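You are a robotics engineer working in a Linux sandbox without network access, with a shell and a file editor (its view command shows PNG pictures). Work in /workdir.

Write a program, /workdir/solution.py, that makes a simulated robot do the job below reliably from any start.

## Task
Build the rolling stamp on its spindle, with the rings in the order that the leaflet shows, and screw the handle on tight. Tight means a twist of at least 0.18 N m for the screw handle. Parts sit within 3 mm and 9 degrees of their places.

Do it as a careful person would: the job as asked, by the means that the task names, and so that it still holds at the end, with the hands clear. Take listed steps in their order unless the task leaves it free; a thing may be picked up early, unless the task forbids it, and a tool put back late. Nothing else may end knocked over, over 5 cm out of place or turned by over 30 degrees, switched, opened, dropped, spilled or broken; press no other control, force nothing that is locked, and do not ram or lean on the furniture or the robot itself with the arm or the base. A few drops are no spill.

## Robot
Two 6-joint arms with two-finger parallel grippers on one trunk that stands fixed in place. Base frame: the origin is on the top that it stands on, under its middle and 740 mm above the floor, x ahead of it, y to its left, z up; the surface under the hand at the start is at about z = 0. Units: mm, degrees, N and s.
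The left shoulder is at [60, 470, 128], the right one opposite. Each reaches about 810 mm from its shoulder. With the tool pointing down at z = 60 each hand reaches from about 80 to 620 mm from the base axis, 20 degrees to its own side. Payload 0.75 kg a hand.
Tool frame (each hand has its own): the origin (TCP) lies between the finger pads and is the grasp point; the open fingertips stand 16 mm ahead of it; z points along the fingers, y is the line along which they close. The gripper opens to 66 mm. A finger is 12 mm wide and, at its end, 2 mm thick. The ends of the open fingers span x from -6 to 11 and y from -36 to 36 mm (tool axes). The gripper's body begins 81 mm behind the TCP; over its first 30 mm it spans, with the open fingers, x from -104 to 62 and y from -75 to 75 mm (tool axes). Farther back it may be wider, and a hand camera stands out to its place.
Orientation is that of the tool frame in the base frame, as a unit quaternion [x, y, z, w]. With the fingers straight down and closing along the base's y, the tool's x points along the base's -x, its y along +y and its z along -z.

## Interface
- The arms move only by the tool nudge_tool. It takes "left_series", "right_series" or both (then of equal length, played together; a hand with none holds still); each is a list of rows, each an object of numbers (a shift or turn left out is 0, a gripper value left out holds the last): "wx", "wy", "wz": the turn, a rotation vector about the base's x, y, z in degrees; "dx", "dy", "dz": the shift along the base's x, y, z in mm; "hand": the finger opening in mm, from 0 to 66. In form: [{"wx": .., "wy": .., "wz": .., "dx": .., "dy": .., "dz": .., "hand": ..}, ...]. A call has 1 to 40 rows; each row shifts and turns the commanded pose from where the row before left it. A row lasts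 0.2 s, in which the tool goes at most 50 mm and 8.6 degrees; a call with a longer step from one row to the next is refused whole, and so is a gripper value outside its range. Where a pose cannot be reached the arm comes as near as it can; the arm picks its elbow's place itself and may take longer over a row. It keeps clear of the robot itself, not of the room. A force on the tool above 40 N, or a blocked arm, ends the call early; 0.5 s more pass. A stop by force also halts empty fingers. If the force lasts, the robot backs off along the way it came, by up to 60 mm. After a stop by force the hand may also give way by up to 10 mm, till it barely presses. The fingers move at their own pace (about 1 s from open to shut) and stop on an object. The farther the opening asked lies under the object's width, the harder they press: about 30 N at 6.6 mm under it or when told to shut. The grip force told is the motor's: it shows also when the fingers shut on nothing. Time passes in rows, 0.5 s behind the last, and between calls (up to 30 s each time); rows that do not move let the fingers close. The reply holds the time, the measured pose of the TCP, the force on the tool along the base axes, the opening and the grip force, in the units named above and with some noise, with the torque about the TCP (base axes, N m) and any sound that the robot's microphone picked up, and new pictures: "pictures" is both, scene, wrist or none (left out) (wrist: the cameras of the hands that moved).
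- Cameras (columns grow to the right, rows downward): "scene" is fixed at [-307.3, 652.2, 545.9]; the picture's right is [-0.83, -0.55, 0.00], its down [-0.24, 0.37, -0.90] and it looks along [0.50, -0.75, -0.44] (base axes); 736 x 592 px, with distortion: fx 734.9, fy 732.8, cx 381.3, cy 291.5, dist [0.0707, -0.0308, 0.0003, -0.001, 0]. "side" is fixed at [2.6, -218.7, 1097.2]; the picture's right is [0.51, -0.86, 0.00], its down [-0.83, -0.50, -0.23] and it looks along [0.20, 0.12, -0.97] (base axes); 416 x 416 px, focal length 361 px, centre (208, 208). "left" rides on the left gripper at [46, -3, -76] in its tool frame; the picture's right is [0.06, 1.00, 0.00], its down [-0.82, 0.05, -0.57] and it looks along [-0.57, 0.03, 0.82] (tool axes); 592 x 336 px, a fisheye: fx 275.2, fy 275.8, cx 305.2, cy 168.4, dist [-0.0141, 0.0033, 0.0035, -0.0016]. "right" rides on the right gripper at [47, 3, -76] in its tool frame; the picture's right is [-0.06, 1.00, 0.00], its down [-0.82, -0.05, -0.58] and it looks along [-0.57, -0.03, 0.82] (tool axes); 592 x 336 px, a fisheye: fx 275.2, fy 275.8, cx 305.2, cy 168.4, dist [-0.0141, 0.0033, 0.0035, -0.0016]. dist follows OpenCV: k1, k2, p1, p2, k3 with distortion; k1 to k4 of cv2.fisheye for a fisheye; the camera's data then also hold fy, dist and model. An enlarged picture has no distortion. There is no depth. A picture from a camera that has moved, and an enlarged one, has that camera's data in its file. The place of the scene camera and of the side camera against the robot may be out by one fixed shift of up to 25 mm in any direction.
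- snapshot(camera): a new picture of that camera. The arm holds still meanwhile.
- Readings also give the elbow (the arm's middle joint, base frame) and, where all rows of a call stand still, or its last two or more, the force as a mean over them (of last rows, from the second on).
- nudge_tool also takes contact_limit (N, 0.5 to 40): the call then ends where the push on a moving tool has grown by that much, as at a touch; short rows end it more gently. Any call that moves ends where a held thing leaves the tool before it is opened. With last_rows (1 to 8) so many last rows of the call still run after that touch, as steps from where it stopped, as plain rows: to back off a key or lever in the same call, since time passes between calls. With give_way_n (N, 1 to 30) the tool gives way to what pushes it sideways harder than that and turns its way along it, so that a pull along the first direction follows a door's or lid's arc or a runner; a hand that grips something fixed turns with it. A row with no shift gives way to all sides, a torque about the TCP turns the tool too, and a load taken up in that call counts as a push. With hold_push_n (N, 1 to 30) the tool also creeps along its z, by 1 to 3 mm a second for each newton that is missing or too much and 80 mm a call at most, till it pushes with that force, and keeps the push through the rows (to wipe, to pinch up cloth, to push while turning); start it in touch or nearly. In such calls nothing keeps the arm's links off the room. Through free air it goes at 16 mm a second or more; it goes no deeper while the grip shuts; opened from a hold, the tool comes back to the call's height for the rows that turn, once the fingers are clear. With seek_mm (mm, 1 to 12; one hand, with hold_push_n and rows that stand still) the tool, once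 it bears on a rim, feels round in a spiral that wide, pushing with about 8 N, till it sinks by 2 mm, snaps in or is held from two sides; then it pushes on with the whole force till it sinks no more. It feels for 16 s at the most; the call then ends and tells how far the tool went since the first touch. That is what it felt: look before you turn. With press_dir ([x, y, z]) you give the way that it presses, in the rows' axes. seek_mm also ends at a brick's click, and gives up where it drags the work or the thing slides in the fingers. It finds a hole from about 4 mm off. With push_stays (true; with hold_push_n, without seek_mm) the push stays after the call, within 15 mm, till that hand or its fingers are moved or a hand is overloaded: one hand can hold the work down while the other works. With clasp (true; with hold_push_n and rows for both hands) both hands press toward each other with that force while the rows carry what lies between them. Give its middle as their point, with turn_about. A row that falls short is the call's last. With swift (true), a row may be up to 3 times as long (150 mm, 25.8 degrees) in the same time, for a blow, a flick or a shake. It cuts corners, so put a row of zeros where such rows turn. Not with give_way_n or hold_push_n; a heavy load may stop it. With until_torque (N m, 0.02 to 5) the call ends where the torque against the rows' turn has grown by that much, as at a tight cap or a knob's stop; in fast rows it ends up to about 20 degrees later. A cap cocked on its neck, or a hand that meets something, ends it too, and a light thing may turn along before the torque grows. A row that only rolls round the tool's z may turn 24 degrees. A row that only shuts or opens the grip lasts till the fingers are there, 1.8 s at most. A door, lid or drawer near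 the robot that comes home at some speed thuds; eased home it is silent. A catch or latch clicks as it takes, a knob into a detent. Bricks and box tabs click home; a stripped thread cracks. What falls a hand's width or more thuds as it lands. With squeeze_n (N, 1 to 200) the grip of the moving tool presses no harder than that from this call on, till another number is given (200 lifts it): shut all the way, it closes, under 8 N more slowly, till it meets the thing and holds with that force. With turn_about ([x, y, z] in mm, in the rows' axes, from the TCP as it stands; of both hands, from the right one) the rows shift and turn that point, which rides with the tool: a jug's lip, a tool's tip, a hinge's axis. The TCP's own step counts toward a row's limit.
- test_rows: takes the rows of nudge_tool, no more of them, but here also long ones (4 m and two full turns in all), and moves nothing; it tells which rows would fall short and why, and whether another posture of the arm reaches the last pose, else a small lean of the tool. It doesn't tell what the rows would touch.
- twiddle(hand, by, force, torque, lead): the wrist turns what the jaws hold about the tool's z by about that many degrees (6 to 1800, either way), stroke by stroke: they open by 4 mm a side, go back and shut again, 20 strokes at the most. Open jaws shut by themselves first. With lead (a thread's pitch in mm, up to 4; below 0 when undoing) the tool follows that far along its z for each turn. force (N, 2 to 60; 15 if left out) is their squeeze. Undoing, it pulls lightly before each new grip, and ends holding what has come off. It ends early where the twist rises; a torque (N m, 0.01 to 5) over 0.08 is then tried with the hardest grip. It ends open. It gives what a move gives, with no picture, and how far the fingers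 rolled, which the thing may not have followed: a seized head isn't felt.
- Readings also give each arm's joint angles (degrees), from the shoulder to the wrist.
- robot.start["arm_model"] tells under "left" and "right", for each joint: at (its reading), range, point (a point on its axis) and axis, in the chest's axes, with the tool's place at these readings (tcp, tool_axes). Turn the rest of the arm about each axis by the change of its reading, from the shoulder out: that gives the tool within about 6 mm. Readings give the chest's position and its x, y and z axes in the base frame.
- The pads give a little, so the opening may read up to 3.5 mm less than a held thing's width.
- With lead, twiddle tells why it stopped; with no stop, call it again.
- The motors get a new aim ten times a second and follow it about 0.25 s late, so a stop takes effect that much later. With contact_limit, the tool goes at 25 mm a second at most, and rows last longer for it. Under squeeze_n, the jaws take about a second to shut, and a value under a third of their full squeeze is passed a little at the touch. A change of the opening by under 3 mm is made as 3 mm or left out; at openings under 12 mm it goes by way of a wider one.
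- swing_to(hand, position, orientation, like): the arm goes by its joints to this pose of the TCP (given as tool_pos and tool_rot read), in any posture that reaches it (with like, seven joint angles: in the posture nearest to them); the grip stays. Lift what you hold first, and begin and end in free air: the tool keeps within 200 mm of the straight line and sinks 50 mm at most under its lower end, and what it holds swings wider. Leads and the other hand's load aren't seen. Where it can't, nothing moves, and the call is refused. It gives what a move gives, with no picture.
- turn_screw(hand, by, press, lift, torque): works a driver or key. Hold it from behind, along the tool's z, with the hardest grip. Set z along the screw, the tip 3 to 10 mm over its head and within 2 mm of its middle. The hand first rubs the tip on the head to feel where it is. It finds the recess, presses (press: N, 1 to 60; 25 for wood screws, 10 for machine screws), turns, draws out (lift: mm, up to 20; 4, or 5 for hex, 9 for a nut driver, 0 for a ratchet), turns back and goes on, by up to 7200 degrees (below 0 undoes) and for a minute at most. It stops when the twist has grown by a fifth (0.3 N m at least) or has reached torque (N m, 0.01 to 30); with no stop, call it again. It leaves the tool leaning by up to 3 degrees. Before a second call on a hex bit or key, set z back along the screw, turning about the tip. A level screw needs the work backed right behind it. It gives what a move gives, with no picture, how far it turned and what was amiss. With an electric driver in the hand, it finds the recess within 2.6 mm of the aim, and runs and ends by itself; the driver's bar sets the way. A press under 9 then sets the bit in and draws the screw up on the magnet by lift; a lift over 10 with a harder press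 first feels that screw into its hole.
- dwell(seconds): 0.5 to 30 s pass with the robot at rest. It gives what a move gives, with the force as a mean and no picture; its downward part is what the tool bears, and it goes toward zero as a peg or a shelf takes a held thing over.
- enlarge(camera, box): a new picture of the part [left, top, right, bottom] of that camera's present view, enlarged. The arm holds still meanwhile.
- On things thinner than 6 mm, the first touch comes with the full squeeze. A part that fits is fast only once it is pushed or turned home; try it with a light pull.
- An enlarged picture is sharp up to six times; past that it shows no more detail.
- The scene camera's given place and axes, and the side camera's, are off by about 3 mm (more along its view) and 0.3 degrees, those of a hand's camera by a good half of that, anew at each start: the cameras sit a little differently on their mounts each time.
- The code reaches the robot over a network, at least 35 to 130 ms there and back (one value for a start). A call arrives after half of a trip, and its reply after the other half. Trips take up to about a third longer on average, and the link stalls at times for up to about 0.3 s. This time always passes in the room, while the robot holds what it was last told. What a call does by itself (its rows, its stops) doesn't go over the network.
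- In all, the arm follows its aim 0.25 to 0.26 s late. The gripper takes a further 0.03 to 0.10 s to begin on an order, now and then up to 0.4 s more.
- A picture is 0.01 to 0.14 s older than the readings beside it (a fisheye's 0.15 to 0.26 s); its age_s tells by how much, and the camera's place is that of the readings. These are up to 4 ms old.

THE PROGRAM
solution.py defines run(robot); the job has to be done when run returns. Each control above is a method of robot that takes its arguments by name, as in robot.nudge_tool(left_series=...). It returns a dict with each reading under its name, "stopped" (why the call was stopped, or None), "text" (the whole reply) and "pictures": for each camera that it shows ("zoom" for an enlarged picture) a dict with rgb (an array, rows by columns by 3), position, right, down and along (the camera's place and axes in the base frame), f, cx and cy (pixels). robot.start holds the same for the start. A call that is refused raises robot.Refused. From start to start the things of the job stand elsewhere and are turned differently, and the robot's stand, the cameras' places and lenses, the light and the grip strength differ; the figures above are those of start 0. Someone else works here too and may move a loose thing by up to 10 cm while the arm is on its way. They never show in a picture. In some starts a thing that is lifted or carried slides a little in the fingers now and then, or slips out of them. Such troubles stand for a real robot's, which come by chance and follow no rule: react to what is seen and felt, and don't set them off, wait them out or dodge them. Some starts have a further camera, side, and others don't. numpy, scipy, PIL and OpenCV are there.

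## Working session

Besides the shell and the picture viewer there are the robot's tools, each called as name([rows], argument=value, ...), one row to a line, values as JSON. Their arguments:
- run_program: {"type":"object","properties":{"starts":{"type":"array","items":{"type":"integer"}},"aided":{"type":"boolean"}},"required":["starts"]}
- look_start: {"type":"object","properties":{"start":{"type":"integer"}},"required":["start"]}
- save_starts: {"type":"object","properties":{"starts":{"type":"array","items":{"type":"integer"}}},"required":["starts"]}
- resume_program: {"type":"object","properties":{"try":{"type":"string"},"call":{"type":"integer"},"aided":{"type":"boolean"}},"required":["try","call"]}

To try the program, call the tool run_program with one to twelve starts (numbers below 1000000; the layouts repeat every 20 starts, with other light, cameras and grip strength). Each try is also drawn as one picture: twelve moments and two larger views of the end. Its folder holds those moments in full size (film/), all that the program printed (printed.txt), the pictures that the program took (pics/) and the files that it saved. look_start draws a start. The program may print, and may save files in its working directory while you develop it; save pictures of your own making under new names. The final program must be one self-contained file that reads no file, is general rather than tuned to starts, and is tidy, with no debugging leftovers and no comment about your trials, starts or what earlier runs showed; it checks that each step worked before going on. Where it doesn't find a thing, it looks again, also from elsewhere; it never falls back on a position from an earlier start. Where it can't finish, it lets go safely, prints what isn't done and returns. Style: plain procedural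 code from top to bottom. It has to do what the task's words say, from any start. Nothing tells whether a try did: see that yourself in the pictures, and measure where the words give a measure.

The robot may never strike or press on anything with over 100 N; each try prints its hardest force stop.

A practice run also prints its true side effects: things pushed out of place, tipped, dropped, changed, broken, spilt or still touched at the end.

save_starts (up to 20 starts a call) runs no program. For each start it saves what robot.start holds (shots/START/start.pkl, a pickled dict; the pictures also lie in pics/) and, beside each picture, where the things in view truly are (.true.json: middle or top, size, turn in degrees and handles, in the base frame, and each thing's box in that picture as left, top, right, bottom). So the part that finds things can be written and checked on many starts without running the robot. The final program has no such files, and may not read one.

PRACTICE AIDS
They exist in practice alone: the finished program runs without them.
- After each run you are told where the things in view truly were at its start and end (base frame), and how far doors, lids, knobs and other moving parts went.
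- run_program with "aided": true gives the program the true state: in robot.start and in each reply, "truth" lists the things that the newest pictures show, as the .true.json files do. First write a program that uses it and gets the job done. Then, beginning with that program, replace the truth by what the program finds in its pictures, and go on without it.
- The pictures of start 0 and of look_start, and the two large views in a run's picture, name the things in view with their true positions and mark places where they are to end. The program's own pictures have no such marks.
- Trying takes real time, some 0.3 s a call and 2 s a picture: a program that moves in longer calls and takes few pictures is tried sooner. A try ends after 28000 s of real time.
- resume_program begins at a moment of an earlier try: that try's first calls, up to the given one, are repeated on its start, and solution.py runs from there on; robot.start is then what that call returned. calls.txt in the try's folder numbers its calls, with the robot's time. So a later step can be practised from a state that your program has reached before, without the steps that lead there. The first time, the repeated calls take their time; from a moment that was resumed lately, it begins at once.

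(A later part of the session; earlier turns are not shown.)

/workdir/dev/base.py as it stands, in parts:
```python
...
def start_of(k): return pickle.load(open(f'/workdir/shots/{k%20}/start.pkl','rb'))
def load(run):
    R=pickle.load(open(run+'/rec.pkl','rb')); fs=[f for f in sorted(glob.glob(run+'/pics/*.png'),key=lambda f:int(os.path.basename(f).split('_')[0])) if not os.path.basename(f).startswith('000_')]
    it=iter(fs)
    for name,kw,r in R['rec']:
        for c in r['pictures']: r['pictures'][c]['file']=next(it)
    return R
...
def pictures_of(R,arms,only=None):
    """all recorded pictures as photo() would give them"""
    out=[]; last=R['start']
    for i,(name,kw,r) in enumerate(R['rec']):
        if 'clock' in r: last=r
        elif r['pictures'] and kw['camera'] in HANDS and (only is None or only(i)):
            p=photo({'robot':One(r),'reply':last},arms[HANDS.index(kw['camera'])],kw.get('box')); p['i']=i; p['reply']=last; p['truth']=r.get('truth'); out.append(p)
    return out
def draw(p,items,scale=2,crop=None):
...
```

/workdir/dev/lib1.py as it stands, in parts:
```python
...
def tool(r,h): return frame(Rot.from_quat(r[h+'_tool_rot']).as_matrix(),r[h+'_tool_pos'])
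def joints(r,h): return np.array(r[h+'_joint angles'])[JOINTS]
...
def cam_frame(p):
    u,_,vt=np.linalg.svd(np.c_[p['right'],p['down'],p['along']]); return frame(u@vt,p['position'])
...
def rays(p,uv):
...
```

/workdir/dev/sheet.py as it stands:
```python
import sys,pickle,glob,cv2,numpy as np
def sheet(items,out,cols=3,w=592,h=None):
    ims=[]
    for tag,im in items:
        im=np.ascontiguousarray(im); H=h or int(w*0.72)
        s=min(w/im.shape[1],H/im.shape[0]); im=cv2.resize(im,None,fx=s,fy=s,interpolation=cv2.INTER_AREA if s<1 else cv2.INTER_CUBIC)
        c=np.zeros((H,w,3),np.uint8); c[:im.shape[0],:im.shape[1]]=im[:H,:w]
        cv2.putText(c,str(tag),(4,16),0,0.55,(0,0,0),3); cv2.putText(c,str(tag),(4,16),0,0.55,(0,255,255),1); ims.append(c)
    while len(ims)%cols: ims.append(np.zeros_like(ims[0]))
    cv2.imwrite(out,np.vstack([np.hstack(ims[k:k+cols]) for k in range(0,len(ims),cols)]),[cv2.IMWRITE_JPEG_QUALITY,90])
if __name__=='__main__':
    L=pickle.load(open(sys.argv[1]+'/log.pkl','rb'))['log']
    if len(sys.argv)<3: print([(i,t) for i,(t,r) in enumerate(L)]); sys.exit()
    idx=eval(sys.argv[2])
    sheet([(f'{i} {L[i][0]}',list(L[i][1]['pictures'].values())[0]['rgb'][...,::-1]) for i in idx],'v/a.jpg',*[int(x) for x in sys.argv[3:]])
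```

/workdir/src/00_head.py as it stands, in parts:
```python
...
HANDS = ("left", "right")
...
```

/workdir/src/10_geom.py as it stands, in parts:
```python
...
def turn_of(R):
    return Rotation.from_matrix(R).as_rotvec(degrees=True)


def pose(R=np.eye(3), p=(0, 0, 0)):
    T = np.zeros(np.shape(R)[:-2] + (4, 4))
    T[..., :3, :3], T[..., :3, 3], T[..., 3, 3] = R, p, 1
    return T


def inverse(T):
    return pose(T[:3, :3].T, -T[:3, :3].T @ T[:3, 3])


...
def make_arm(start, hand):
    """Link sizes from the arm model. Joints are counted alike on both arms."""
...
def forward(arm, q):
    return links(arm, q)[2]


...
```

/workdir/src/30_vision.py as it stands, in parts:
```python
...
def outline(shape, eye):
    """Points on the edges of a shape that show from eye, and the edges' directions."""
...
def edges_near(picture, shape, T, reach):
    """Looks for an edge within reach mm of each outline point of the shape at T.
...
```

View /workdir/v/a.jpg

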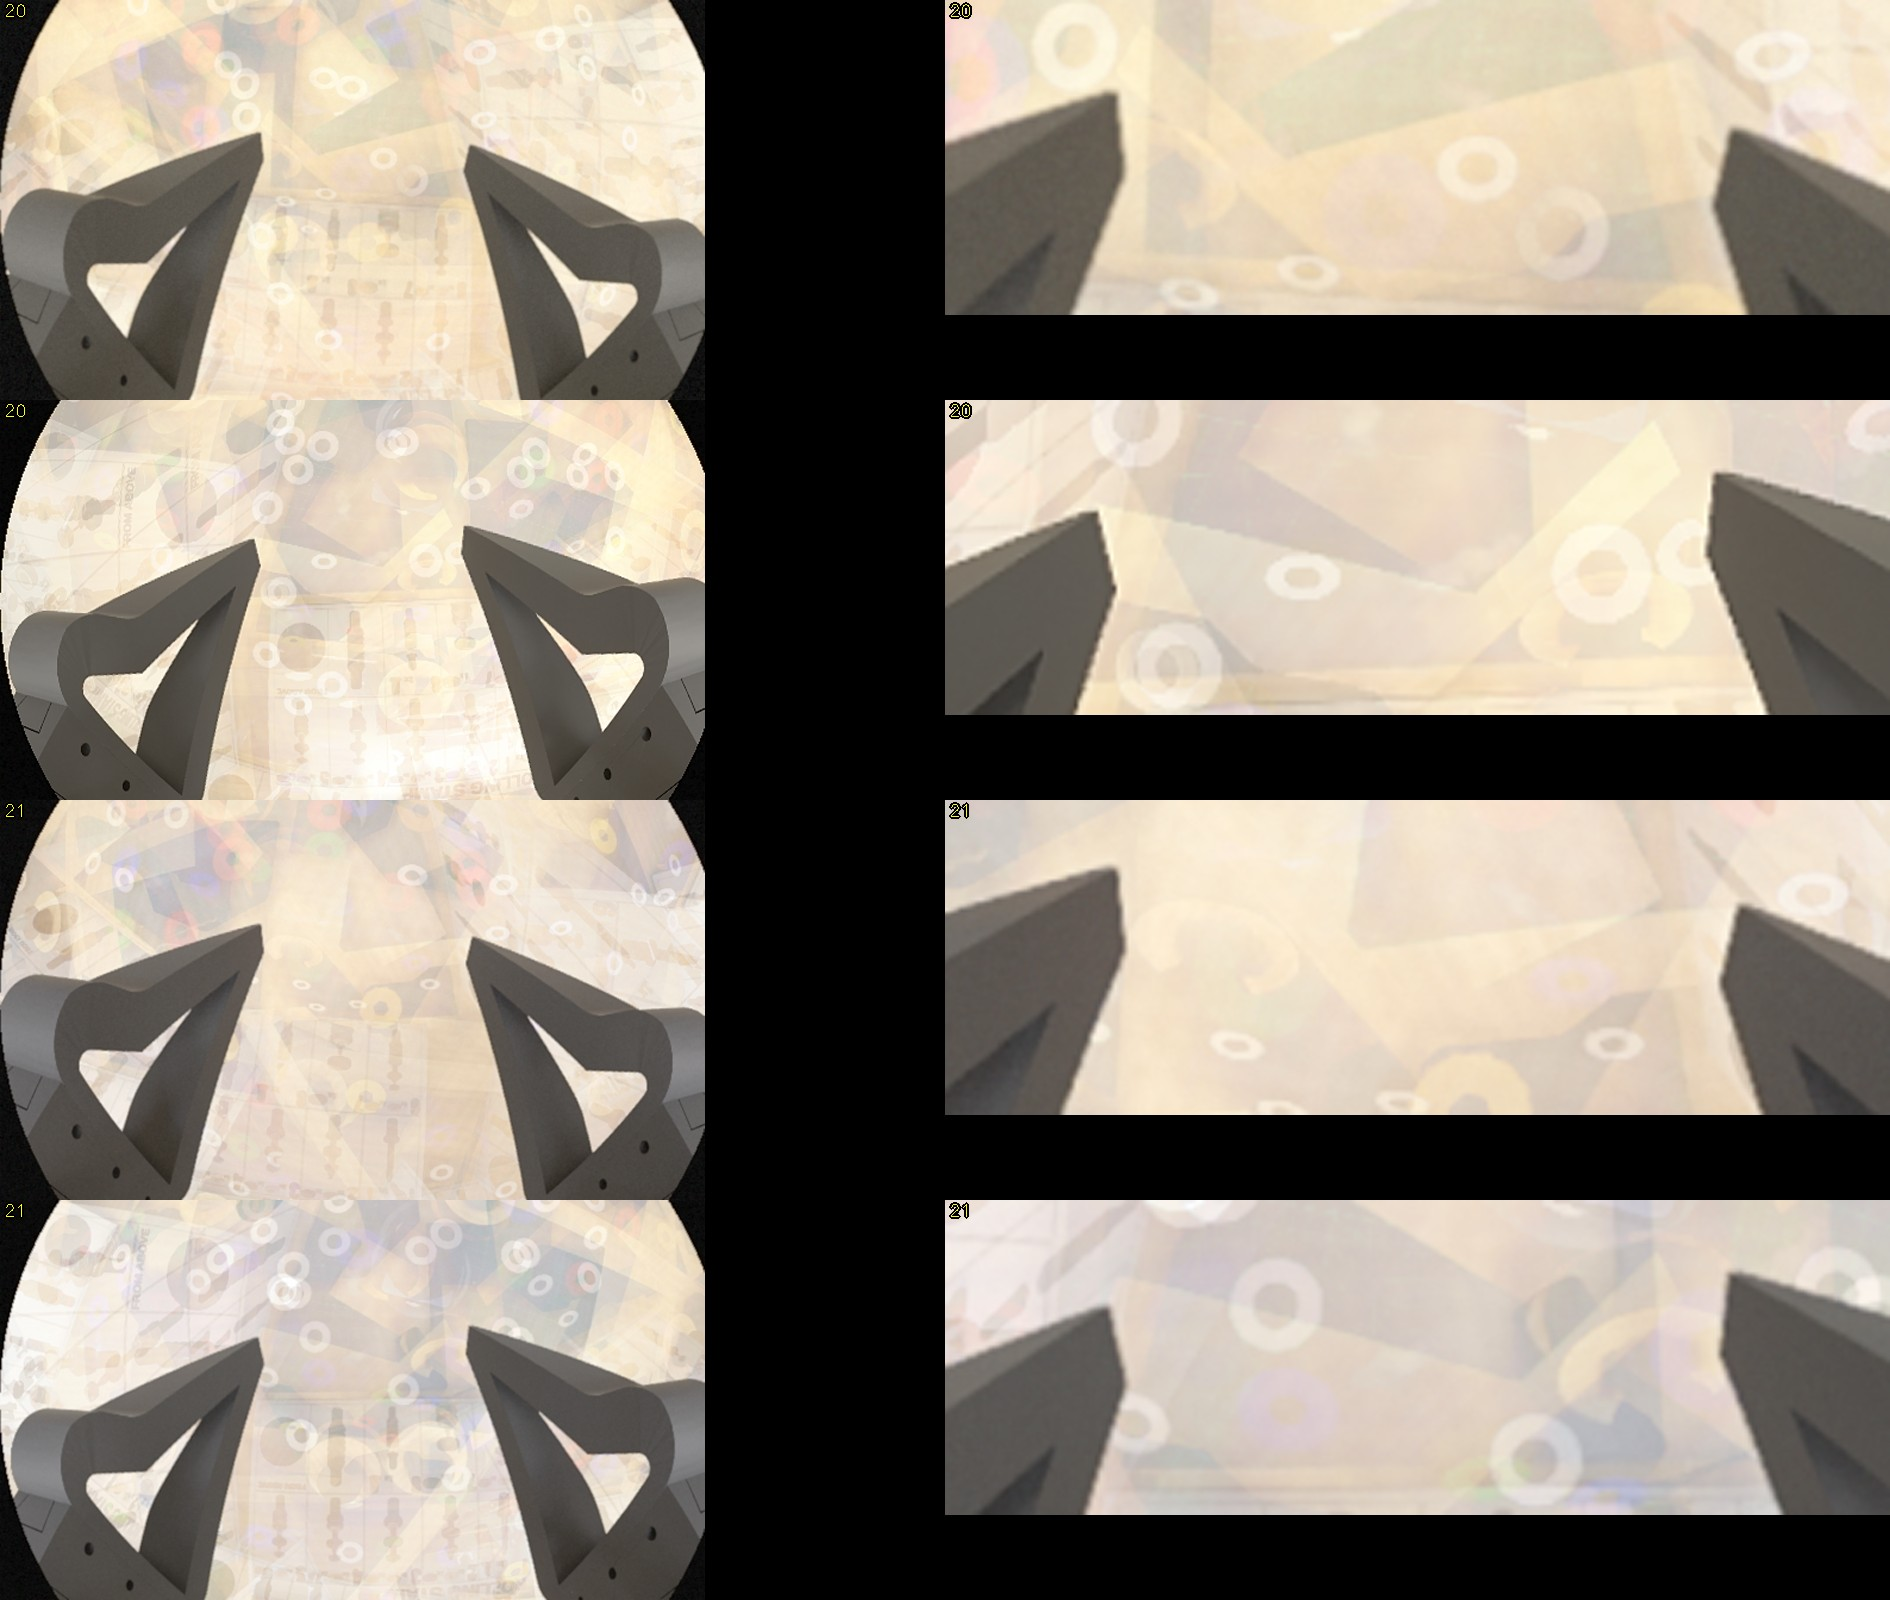

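```bash
cd /workdir; cat > dev/t2.py <<'EOF'
exec(open('/workdir/dev/base.py').read())
import lib1
for k in (20,21):
    R=load(f'runs/011_start{k}'); arms=[make_arm(R['start'],h) for h in HANDS]
    P=pictures_of(R,arms)
    for ps in (P[:10],P[10:]):
        print(np.array([np.r_[p['on_tool'][:3,3],turn_of(p['on_tool'][:3,:3]@ps[0]['on_tool'][:3,:3].T)] for p in ps]).T)
for k in range(6):
    S=start_of(k); print([ (inverse(lib1.tool(S,h))@lib1.cam_frame(S['pictures'][h]))[:3,3] for h in HANDS],S['pictures']['left']['f'])
print(R['rec'][3][2]['text'],R['rec'][3][2]['taken'], R['rec'][2][2]['text'])
EOF
python3 dev/t2.py
```

```text
[[ 46.28  46.24  46.36  46.16  46.11  46.69  46.57  46.52  46.66  46.77]
 [ -2.56  -2.59  -2.89  -2.7   -2.99  -2.62  -3.06  -2.53  -2.54  -2.97]
 [-76.25 -75.95 -75.8  -76.08 -76.3  -75.72 -75.63 -76.22 -75.85 -75.8 ]
 [  0.     0.    -0.1   -0.03  -0.13  -0.09  -0.13  -0.03  -0.03  -0.05]
 [  0.     0.13   0.06   0.11   0.18  -0.02   0.03  -0.01  -0.02  -0.07]
 [  0.    -0.08  -0.04  -0.12  -0.02   0.    -0.15  -0.06   0.02  -0.02]]
[[ 46.22  45.98  45.99  46.42  46.42  46.18  46.1   47.44  46.48  47.34]
 [  2.46   2.14   2.24   2.13   2.34   2.77   3.41   2.9    2.89   2.93]
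 [-74.81 -74.95 -74.98 -75.1  -74.65 -74.8  -74.84 -75.26 -74.86 -75.19]
 [  0.     0.11   0.    -0.02   0.05  -0.08   0.02   0.03   0.13  -0.05]
 [  0.     0.11  -0.03   0.01   0.02  -0.01  -0.08  -0.04  -0.05  -0.06]
 [  0.     0.04   0.07   0.11   0.04   0.11   0.12   0.    -0.     0.1 ]]
[[ 46.27  46.37  46.74  46.72  46.6   46.59  46.24  46.35  46.41  46.39]
 [ -2.55  -2.91  -2.63  -2.5   -2.73  -2.96  -2.96  -2.96  -2.92  -2.54]
 [-75.81 -75.9  -75.95 -76.05 -75.83 -75.97 -76.16 -76.41 -76.19 -75.91]
 [  0.     0.03  -0.02  -0.01   0.06  -0.01   0.     0.06   0.01   0.07]
 [  0.     0.06  -0.01   0.02  -0.08  -0.03  -0.    -0.03  -0.03   0.01]
 [  0.    -0.08  -0.05   0.01  -0.1   -0.05  -0.07  -0.07  -0.1   -0.08]]
[[ 45.77  45.86  45.87  45.87  45.68  46.21  46.39  46.94  46.23  47.03]
 [  2.46   3.09   3.19   3.24   3.24   2.24   2.88   2.39   2.34   2.42]
 [-75.54 -75.49 -75.63 -75.45 -75.19 -75.37 -75.12 -75.28 -75.16 -75.28]
 [  0.     0.13   0.07   0.06   0.05   0.02  -0.03   0.03  -0.11  -0.  ]
 [  0.    -0.07  -0.08   0.    -0.02  -0.08  -0.07  -0.03  -0.09   0.04]
 [  0.     0.13   0.13   0.11   0.2   -0.03   0.07   0.15   0.1    0.14]]
[array([ 45.96,  -2.69, -75.75]), array([ 46.3 ,   2.2 , -74.83])] 275.2
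[array([ 46.46,  -3.09, -76.07]), array([ 47.  ,   2.69, -75.15])] 275.2
[array([ 46.56,  -2.69, -76.15]), array([ 46.09,   2.89, -74.87])] 275.2
[array([ 46.21,  -2.74, -75.85]), array([ 46.84,   2.84, -74.75])] 275.2
[array([ 46.2 ,  -2.53, -75.76]), array([ 46.55,   2.29, -74.94])] 275.2
[array([ 46.36,  -2.84, -75.94]), array([ 45.79,   2.63, -74.94])] 275.2
taken  clock: 9.7
left_tool_pos: [294.3, 425.6, 282.4]
left_tool_rot: [0.597, 0.774, 0.121, -0.174]
left_wrist_force: [9.6, -2.6, 4.3]
left_mean force: [9.23, -3.29, 4.19]
left_wrist_torque: [-0.19, -0.27, -0.07]
left_opening: 66.0
left_grip_force: 0.0
left_joint angles: [25.5, -13.3, 0.0, 97.5, -19.1, 111.9, -54.6]
left_elbow: [49.9, 475.0, 434.0]
right_tool_pos: [354.7, -409.2, 299.3]
right_tool_rot: [-0.104, 0.995, 0.009, -0.007]
right_wrist_force: [7.7, 2.9, 5.2]
right_mean force: [7.74, 2.44, 4.91]
right_wrist_torque: [-0.1, 0.18, -0.07]
right_opening: 66.0
right_grip_force: 0.1
right_joint angles: [10.9, -9.3, 0.0, 86.7, 1.1, 103.3, -0.8]
right_elbow: [69.9, -467.9, 434.1]
left joints allow a turn about the tool's z of: [120.0, -230.0]
chest position: [-0.1, 0.1, 127.9]
chest axes: [[1.0, 0.0, 0.0], [0.0, 1.0, 0.0], [0.0, 0.0, 1.0]]
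```

```bash
cd /workdir; cat > dev/t2.py <<'EOF'
exec(open('/workdir/dev/base.py').read())
import lib1
for h in HANDS:
    A=[];b=[];Q=[]
    for k in range(20,30):
        R=pickle.load(open(f'runs/011_start{k}/rec.pkl','rb')); last=None
        for n,kw,r in R['rec']:
            if 'clock' in r: last=r
            elif h in r['pictures']:
                C=lib1.cam_frame(r['pictures'][h]); q=lib1.joints(last,h)
                A.append(np.c_[C[:3,:3],np.eye(3)]); b.append(C[:3,3]-np.array(last[h+'_tool_pos'])); Q.append(q)
    A=np.array(A);b=np.array(b)
    for n in (3,6):
        x=np.linalg.lstsq(A[...,:n].reshape(-1,n),b.ravel(),rcond=None)[0]; r=b-A[...,:n]@x; print(h,x,r.std(0))
    r=(b-A[...,:3]@np.linalg.lstsq(A[...,:3].reshape(-1,3),b.ravel(),rcond=None)[0]).reshape(10,10,3); print(r.mean(0).T); print(r.std(0).mean(0))
EOF
python3 dev/t2.py
```

```text
left [  0.     5.64 -88.88] [0.16 0.2  0.16]
left [ -0.01   5.69 -89.     0.04   0.    -0.14] [0.16 0.19 0.16]
[[ 0.08 -0.02  0.06  0.05  0.06  0.07  0.01  0.06 -0.04  0.05]
 [ 0.02 -0.01 -0.06  0.01 -0.05 -0.07  0.01  0.13 -0.05  0.14]
 [-0.09 -0.1  -0.02 -0.02  0.03  0.    0.    0.03 -0.02  0.  ]]
[0.16 0.19 0.15]
right [ -0.06   5.21 -88.11] [0.46 0.42 0.19]
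right [  0.02   5.66 -88.91   0.1   -0.26  -0.99] [0.42 0.33 0.18]
[[ 0.12  0.35  0.43  0.01  0.19 -0.12 -0.27  0.3   0.01  0.25]
 [ 0.06 -0.22 -0.28 -0.13 -0.07 -0.   -0.35 -0.79 -0.08 -0.67]
 [-0.07 -0.13 -0.13 -0.06 -0.11 -0.11 -0.2  -0.28 -0.07 -0.21]]
[0.41 0.32 0.17]
```

```bash
cd /workdir; cat > dev/t3.py <<'EOF'
exec(open('/workdir/dev/base.py').read())
import lib1
C=[]
for k in range(20,30):
    R=load(f'runs/011_start{k}'); arms=[make_arm(R['start'],h) for h in HANDS]
    P=pictures_of(R,arms)
    for ps in (P[:10],P[10:]):
        M=np.sort([p['rgb'] for p in ps],0)[-3:].mean(0)
        p=dict(ps[0],rgb=M); on=np.mean([x['on_tool'] for x in ps],0); u,_,vt=np.linalg.svd(on[:3,:3]); p['on_tool']=pose(u@vt,u@vt@[0,5.66,-89]); C.append(p)
p=C[0]; on=p['on_tool']
def hit(uv,y):
    d=on[:3,:3]@lib1.rays(p,np.array(uv)); return on[:3,3]+d*(y-on[1,3])/d[1]
A,B,B2,A2=hit((218.6,111.3),-33),hit((221.4,134.1),-33),hit((205.7,175),-33),hit((170,128.7),-42); print(A,B,B2,A2)
def model(x):
    A=np.array([x[0],33,x[1]]);B=np.array([x[2],33,x[1]]);B2=np.array([x[3],33,-8]);A2=np.array([x[4],42,-5]); A1=np.array([x[5],34.5,x[1]])
    m=np.array([1,-1,1]); return {"lines":[(a*s,b*s) for s in (1,m) for a,b in ((A,B),(B,B2),(A1,A2))]}
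x=np.array([A[0],(A[2]+B[2])/2,B[0],B2[0],A2[0],A[0]])
D=np.zeros((20,3))
for it,reach in enumerate((3,2,1.5,1,0.6,0.6,0.6)):
    rows=[];rhs=[]
    for i,p in enumerate(C):
        T0=forward(p['arm'],p['joints']); T=T0@pose(p=D[i])
        off,st,sc,pull=edges_near(p,model(x),T,reach)
        P0,Dir=outline(model(x),None); J=np.zeros((len(off),6+60))
        for j in range(6):
            e=np.zeros(6);e[j]=.01; J[:,j]=(((outline(model(x+e),None)[0]-P0)/.01@T[:3,:3].T)*pull[:,:3]).sum(1)
        J[:,6+3*i:9+3*i]=pull[:,:3]@T[:3,:3]; rows.append(J); rhs.append(off)
    J=np.vstack(rows); r=np.concatenate(rhs); s=np.zeros(66)
    for _ in range(5):
        w=1/(1+((r-J@s)/max(reach,0.4))**2)/0.3**2; K=np.diag([1e-3]*6+[1/4]*60)
        s=np.linalg.solve((J.T*w)@J+K,(J.T*w)@r-K@np.r_[np.zeros(6),D.ravel()])
    x+=s[:6]; D+=s[6:].reshape(20,3); print(x,np.std(r-J@s))
print(D.T,D.std(0),D[::2].mean(0),D[1::2].mean(0))
sheet([(i,draw(C[i],[(model(x),forward(C[i]['arm'],C[i]['joints'])@pose(p=D[i]),'')],6,crop=40)) for i in (0,1)],'v/a.jpg',1,1500,480)
pickle.dump(D,open('dev/D.pkl','wb'))
EOF
python3 dev/t3.py
```

```text
[  5.5  -33.    16.79] [ -4.72 -33.    17.59] [ -7.99 -33.    -5.2 ] [ 10.05 -42.    -6.69]
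[-7.74 16.1  -2.79 -6.72 11.29  7.36] 2.1197610174368267
[117.82  13.61  -2.99  -6.73  11.82   8.22] 1.580652012264212Traceback (most recent call last):
  File "/workdir/dev/t3.py", line 26, in <module>
    e=np.zeros(6);e[j]=.01; J[:,j]=(((outline(model(x+e),None)[0]-P0)/.01@T[:3,:3].T)*pull[:,:3]).sum(1)
                                    ~~~~~~~~~~~~~~~~~~~~~~~~~~~~~~~~~~~~~~~~~~~~~~~~~^~~~~~~~~~~
ValueError: operands could not be broadcast together with shapes (72,3) (58,3) 
```

View /workdir/v/a.jpg

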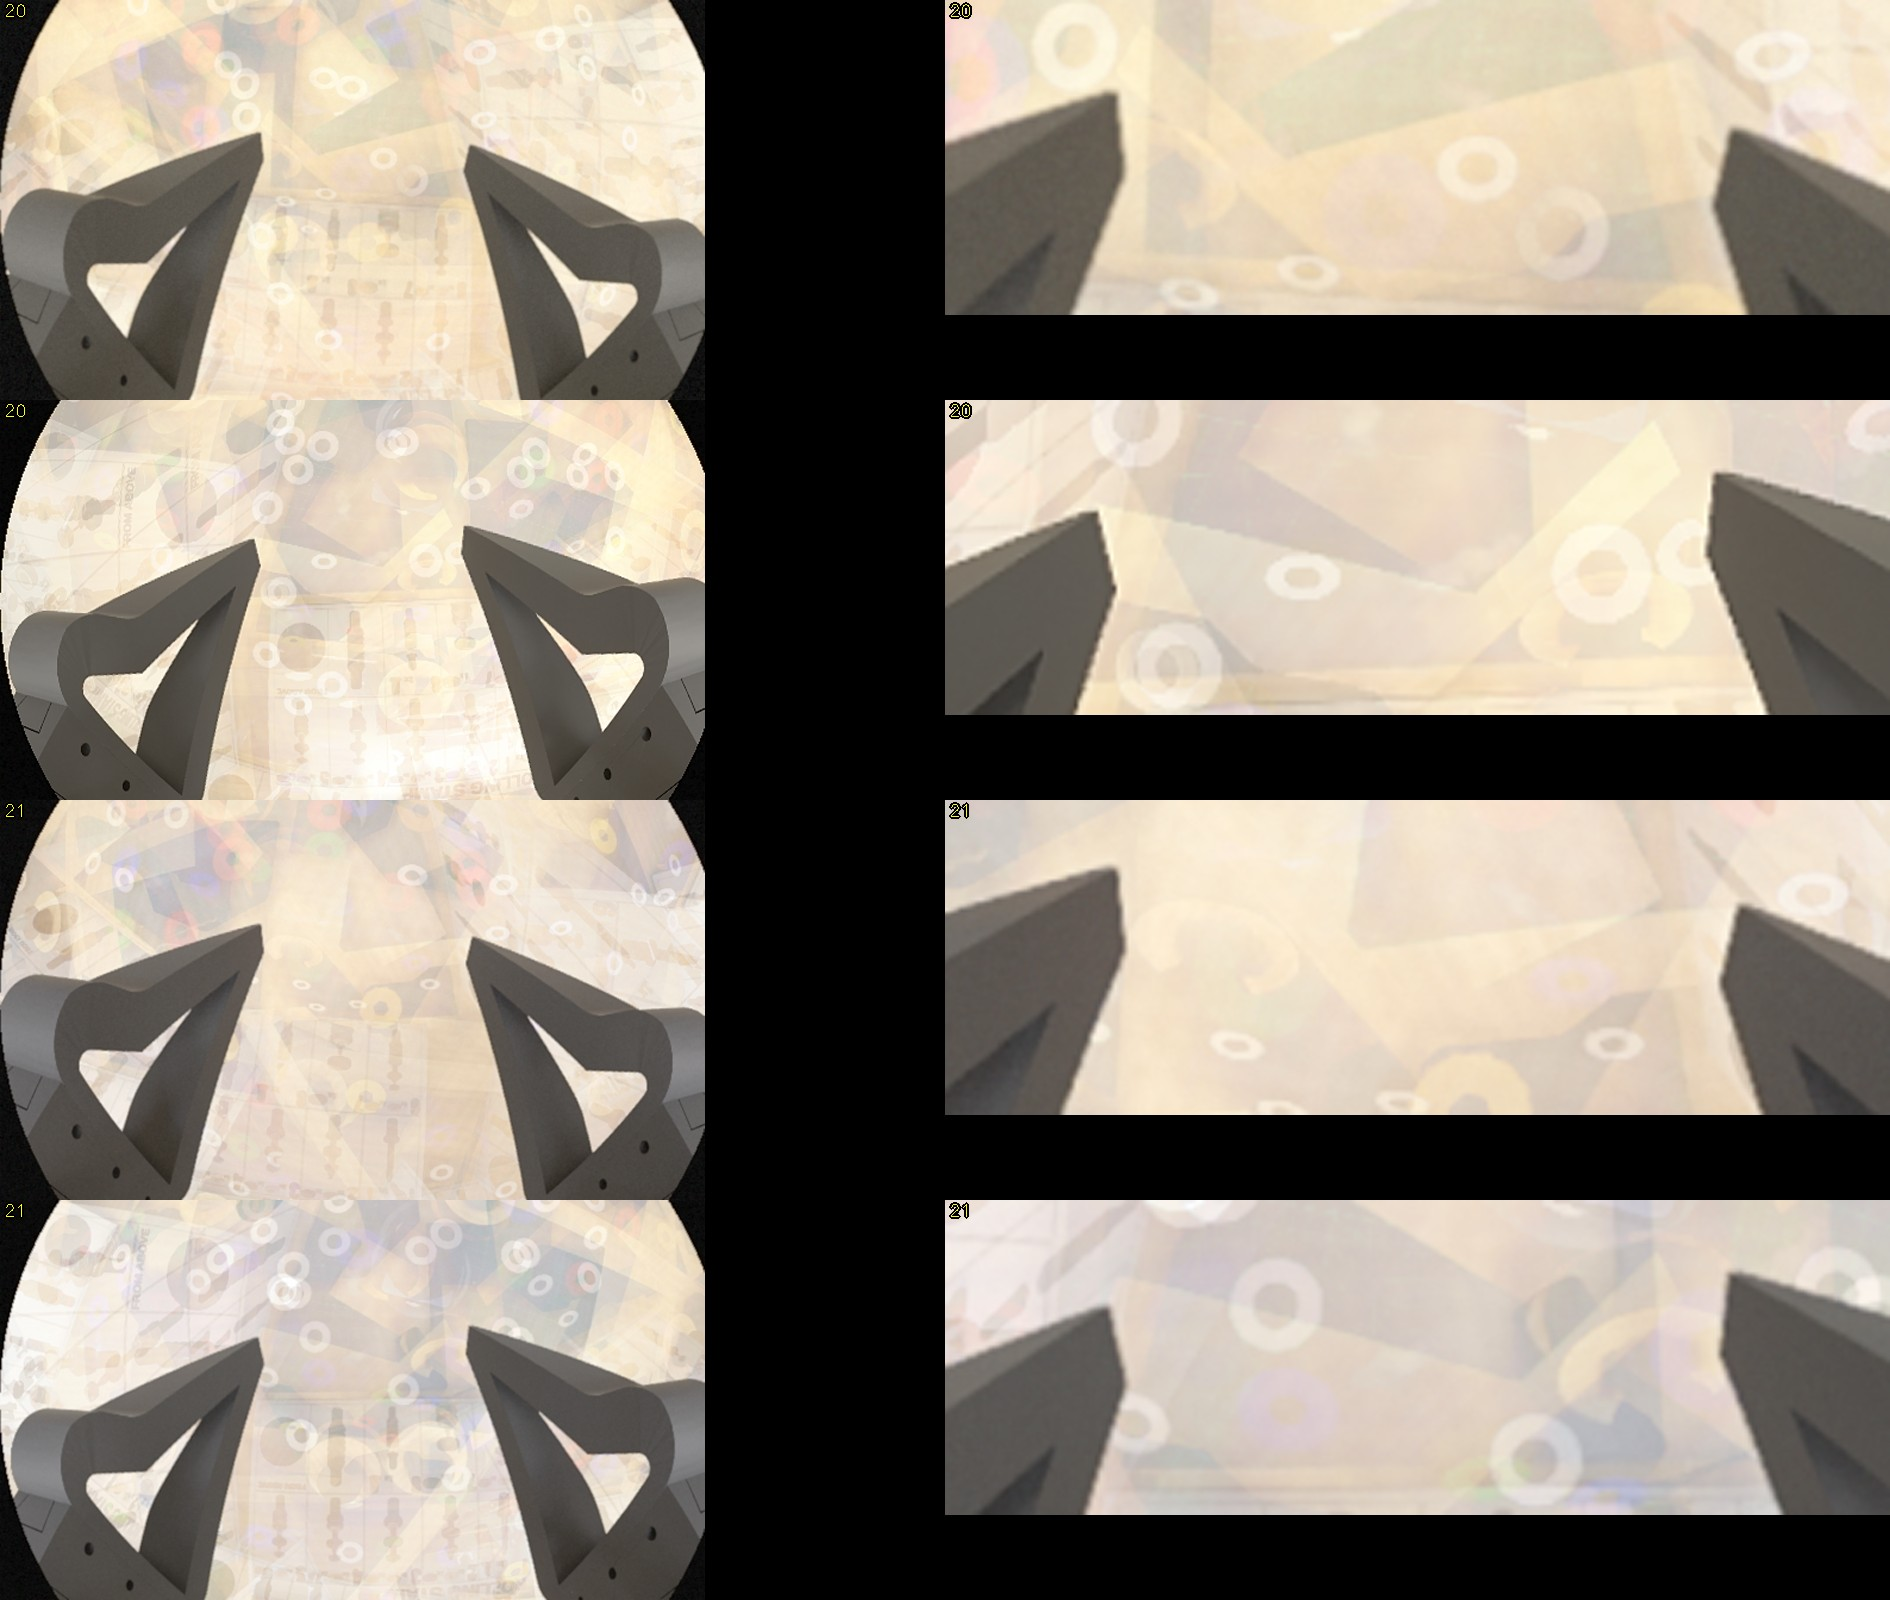

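```bash
cd /workdir; sed -i 's/A=np.array(\[x\[0\],33,x\[1\]\])/A=np.array([x[5],33,x[1]])/; s/K=np.diag(\[1e-3\]\*6/K=np.diag([1]*6/; s/enumerate((3,2,1.5,1,0.6,0.6,0.6))/enumerate((3,3,2,2,1.5,1,0.6,0.6,0.6))/' dev/t3.py; python3 dev/t3.py
```

```text
[  5.5  -33.    16.79] [ -4.72 -33.    17.59] [ -7.99 -33.    -5.2 ] [ 10.05 -42.    -6.69]
[ 5.5  16.26 -3.49 -7.44 10.64  6.66] 2.1196704553352634
[ 5.5  16.82 -2.88 -6.99 11.88  7.14] 1.176224824270134
[ 5.5  16.61 -2.53 -6.64 12.17  7.41] 0.7924140160079345
[ 5.5  16.92 -2.39 -6.58 12.55  7.63] 0.7118595396191
[ 5.5  16.86 -2.3  -6.46 12.61  7.73] 0.5436360048842553
[ 5.5  16.73 -2.23 -6.39 12.64  7.77] 0.4260657220756577
[ 5.5  16.7  -2.18 -6.37 12.65  7.81] 0.3720188982448229
[ 5.5  16.69 -2.16 -6.35 12.66  7.83] 0.3673363908979009
[ 5.5  16.65 -2.14 -6.34 12.67  7.84] 0.3591450413773471
[[-1.73  0.31  1.01  0.56 -0.24  2.31  3.38 -0.61  0.18 -0.95 -1.43 -0.82 -0.27 -1.68 -0.15  0.5  -0.81 -1.31 -0.08  2.08]
 [ 0.39 -1.34  0.59  0.02  0.56  0.03 -0.55  1.01 -0.98 -2.97  0.31 -1.34 -0.9  -0.08  0.53 -0.79  1.1  -1.02  1.29  1.69]
 [-0.81 -0.41 -0.65 -0.58 -1.02 -0.57 -1.31  3.54 -0.58  1.24  1.43  3.67  1.41  0.88  7.15  2.49 -1.26 -1.71 -0.15 -0.63]] [1.32 1.09 2.15] [-0.01  0.23  0.42] [ 0.04 -0.48  0.79]
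```

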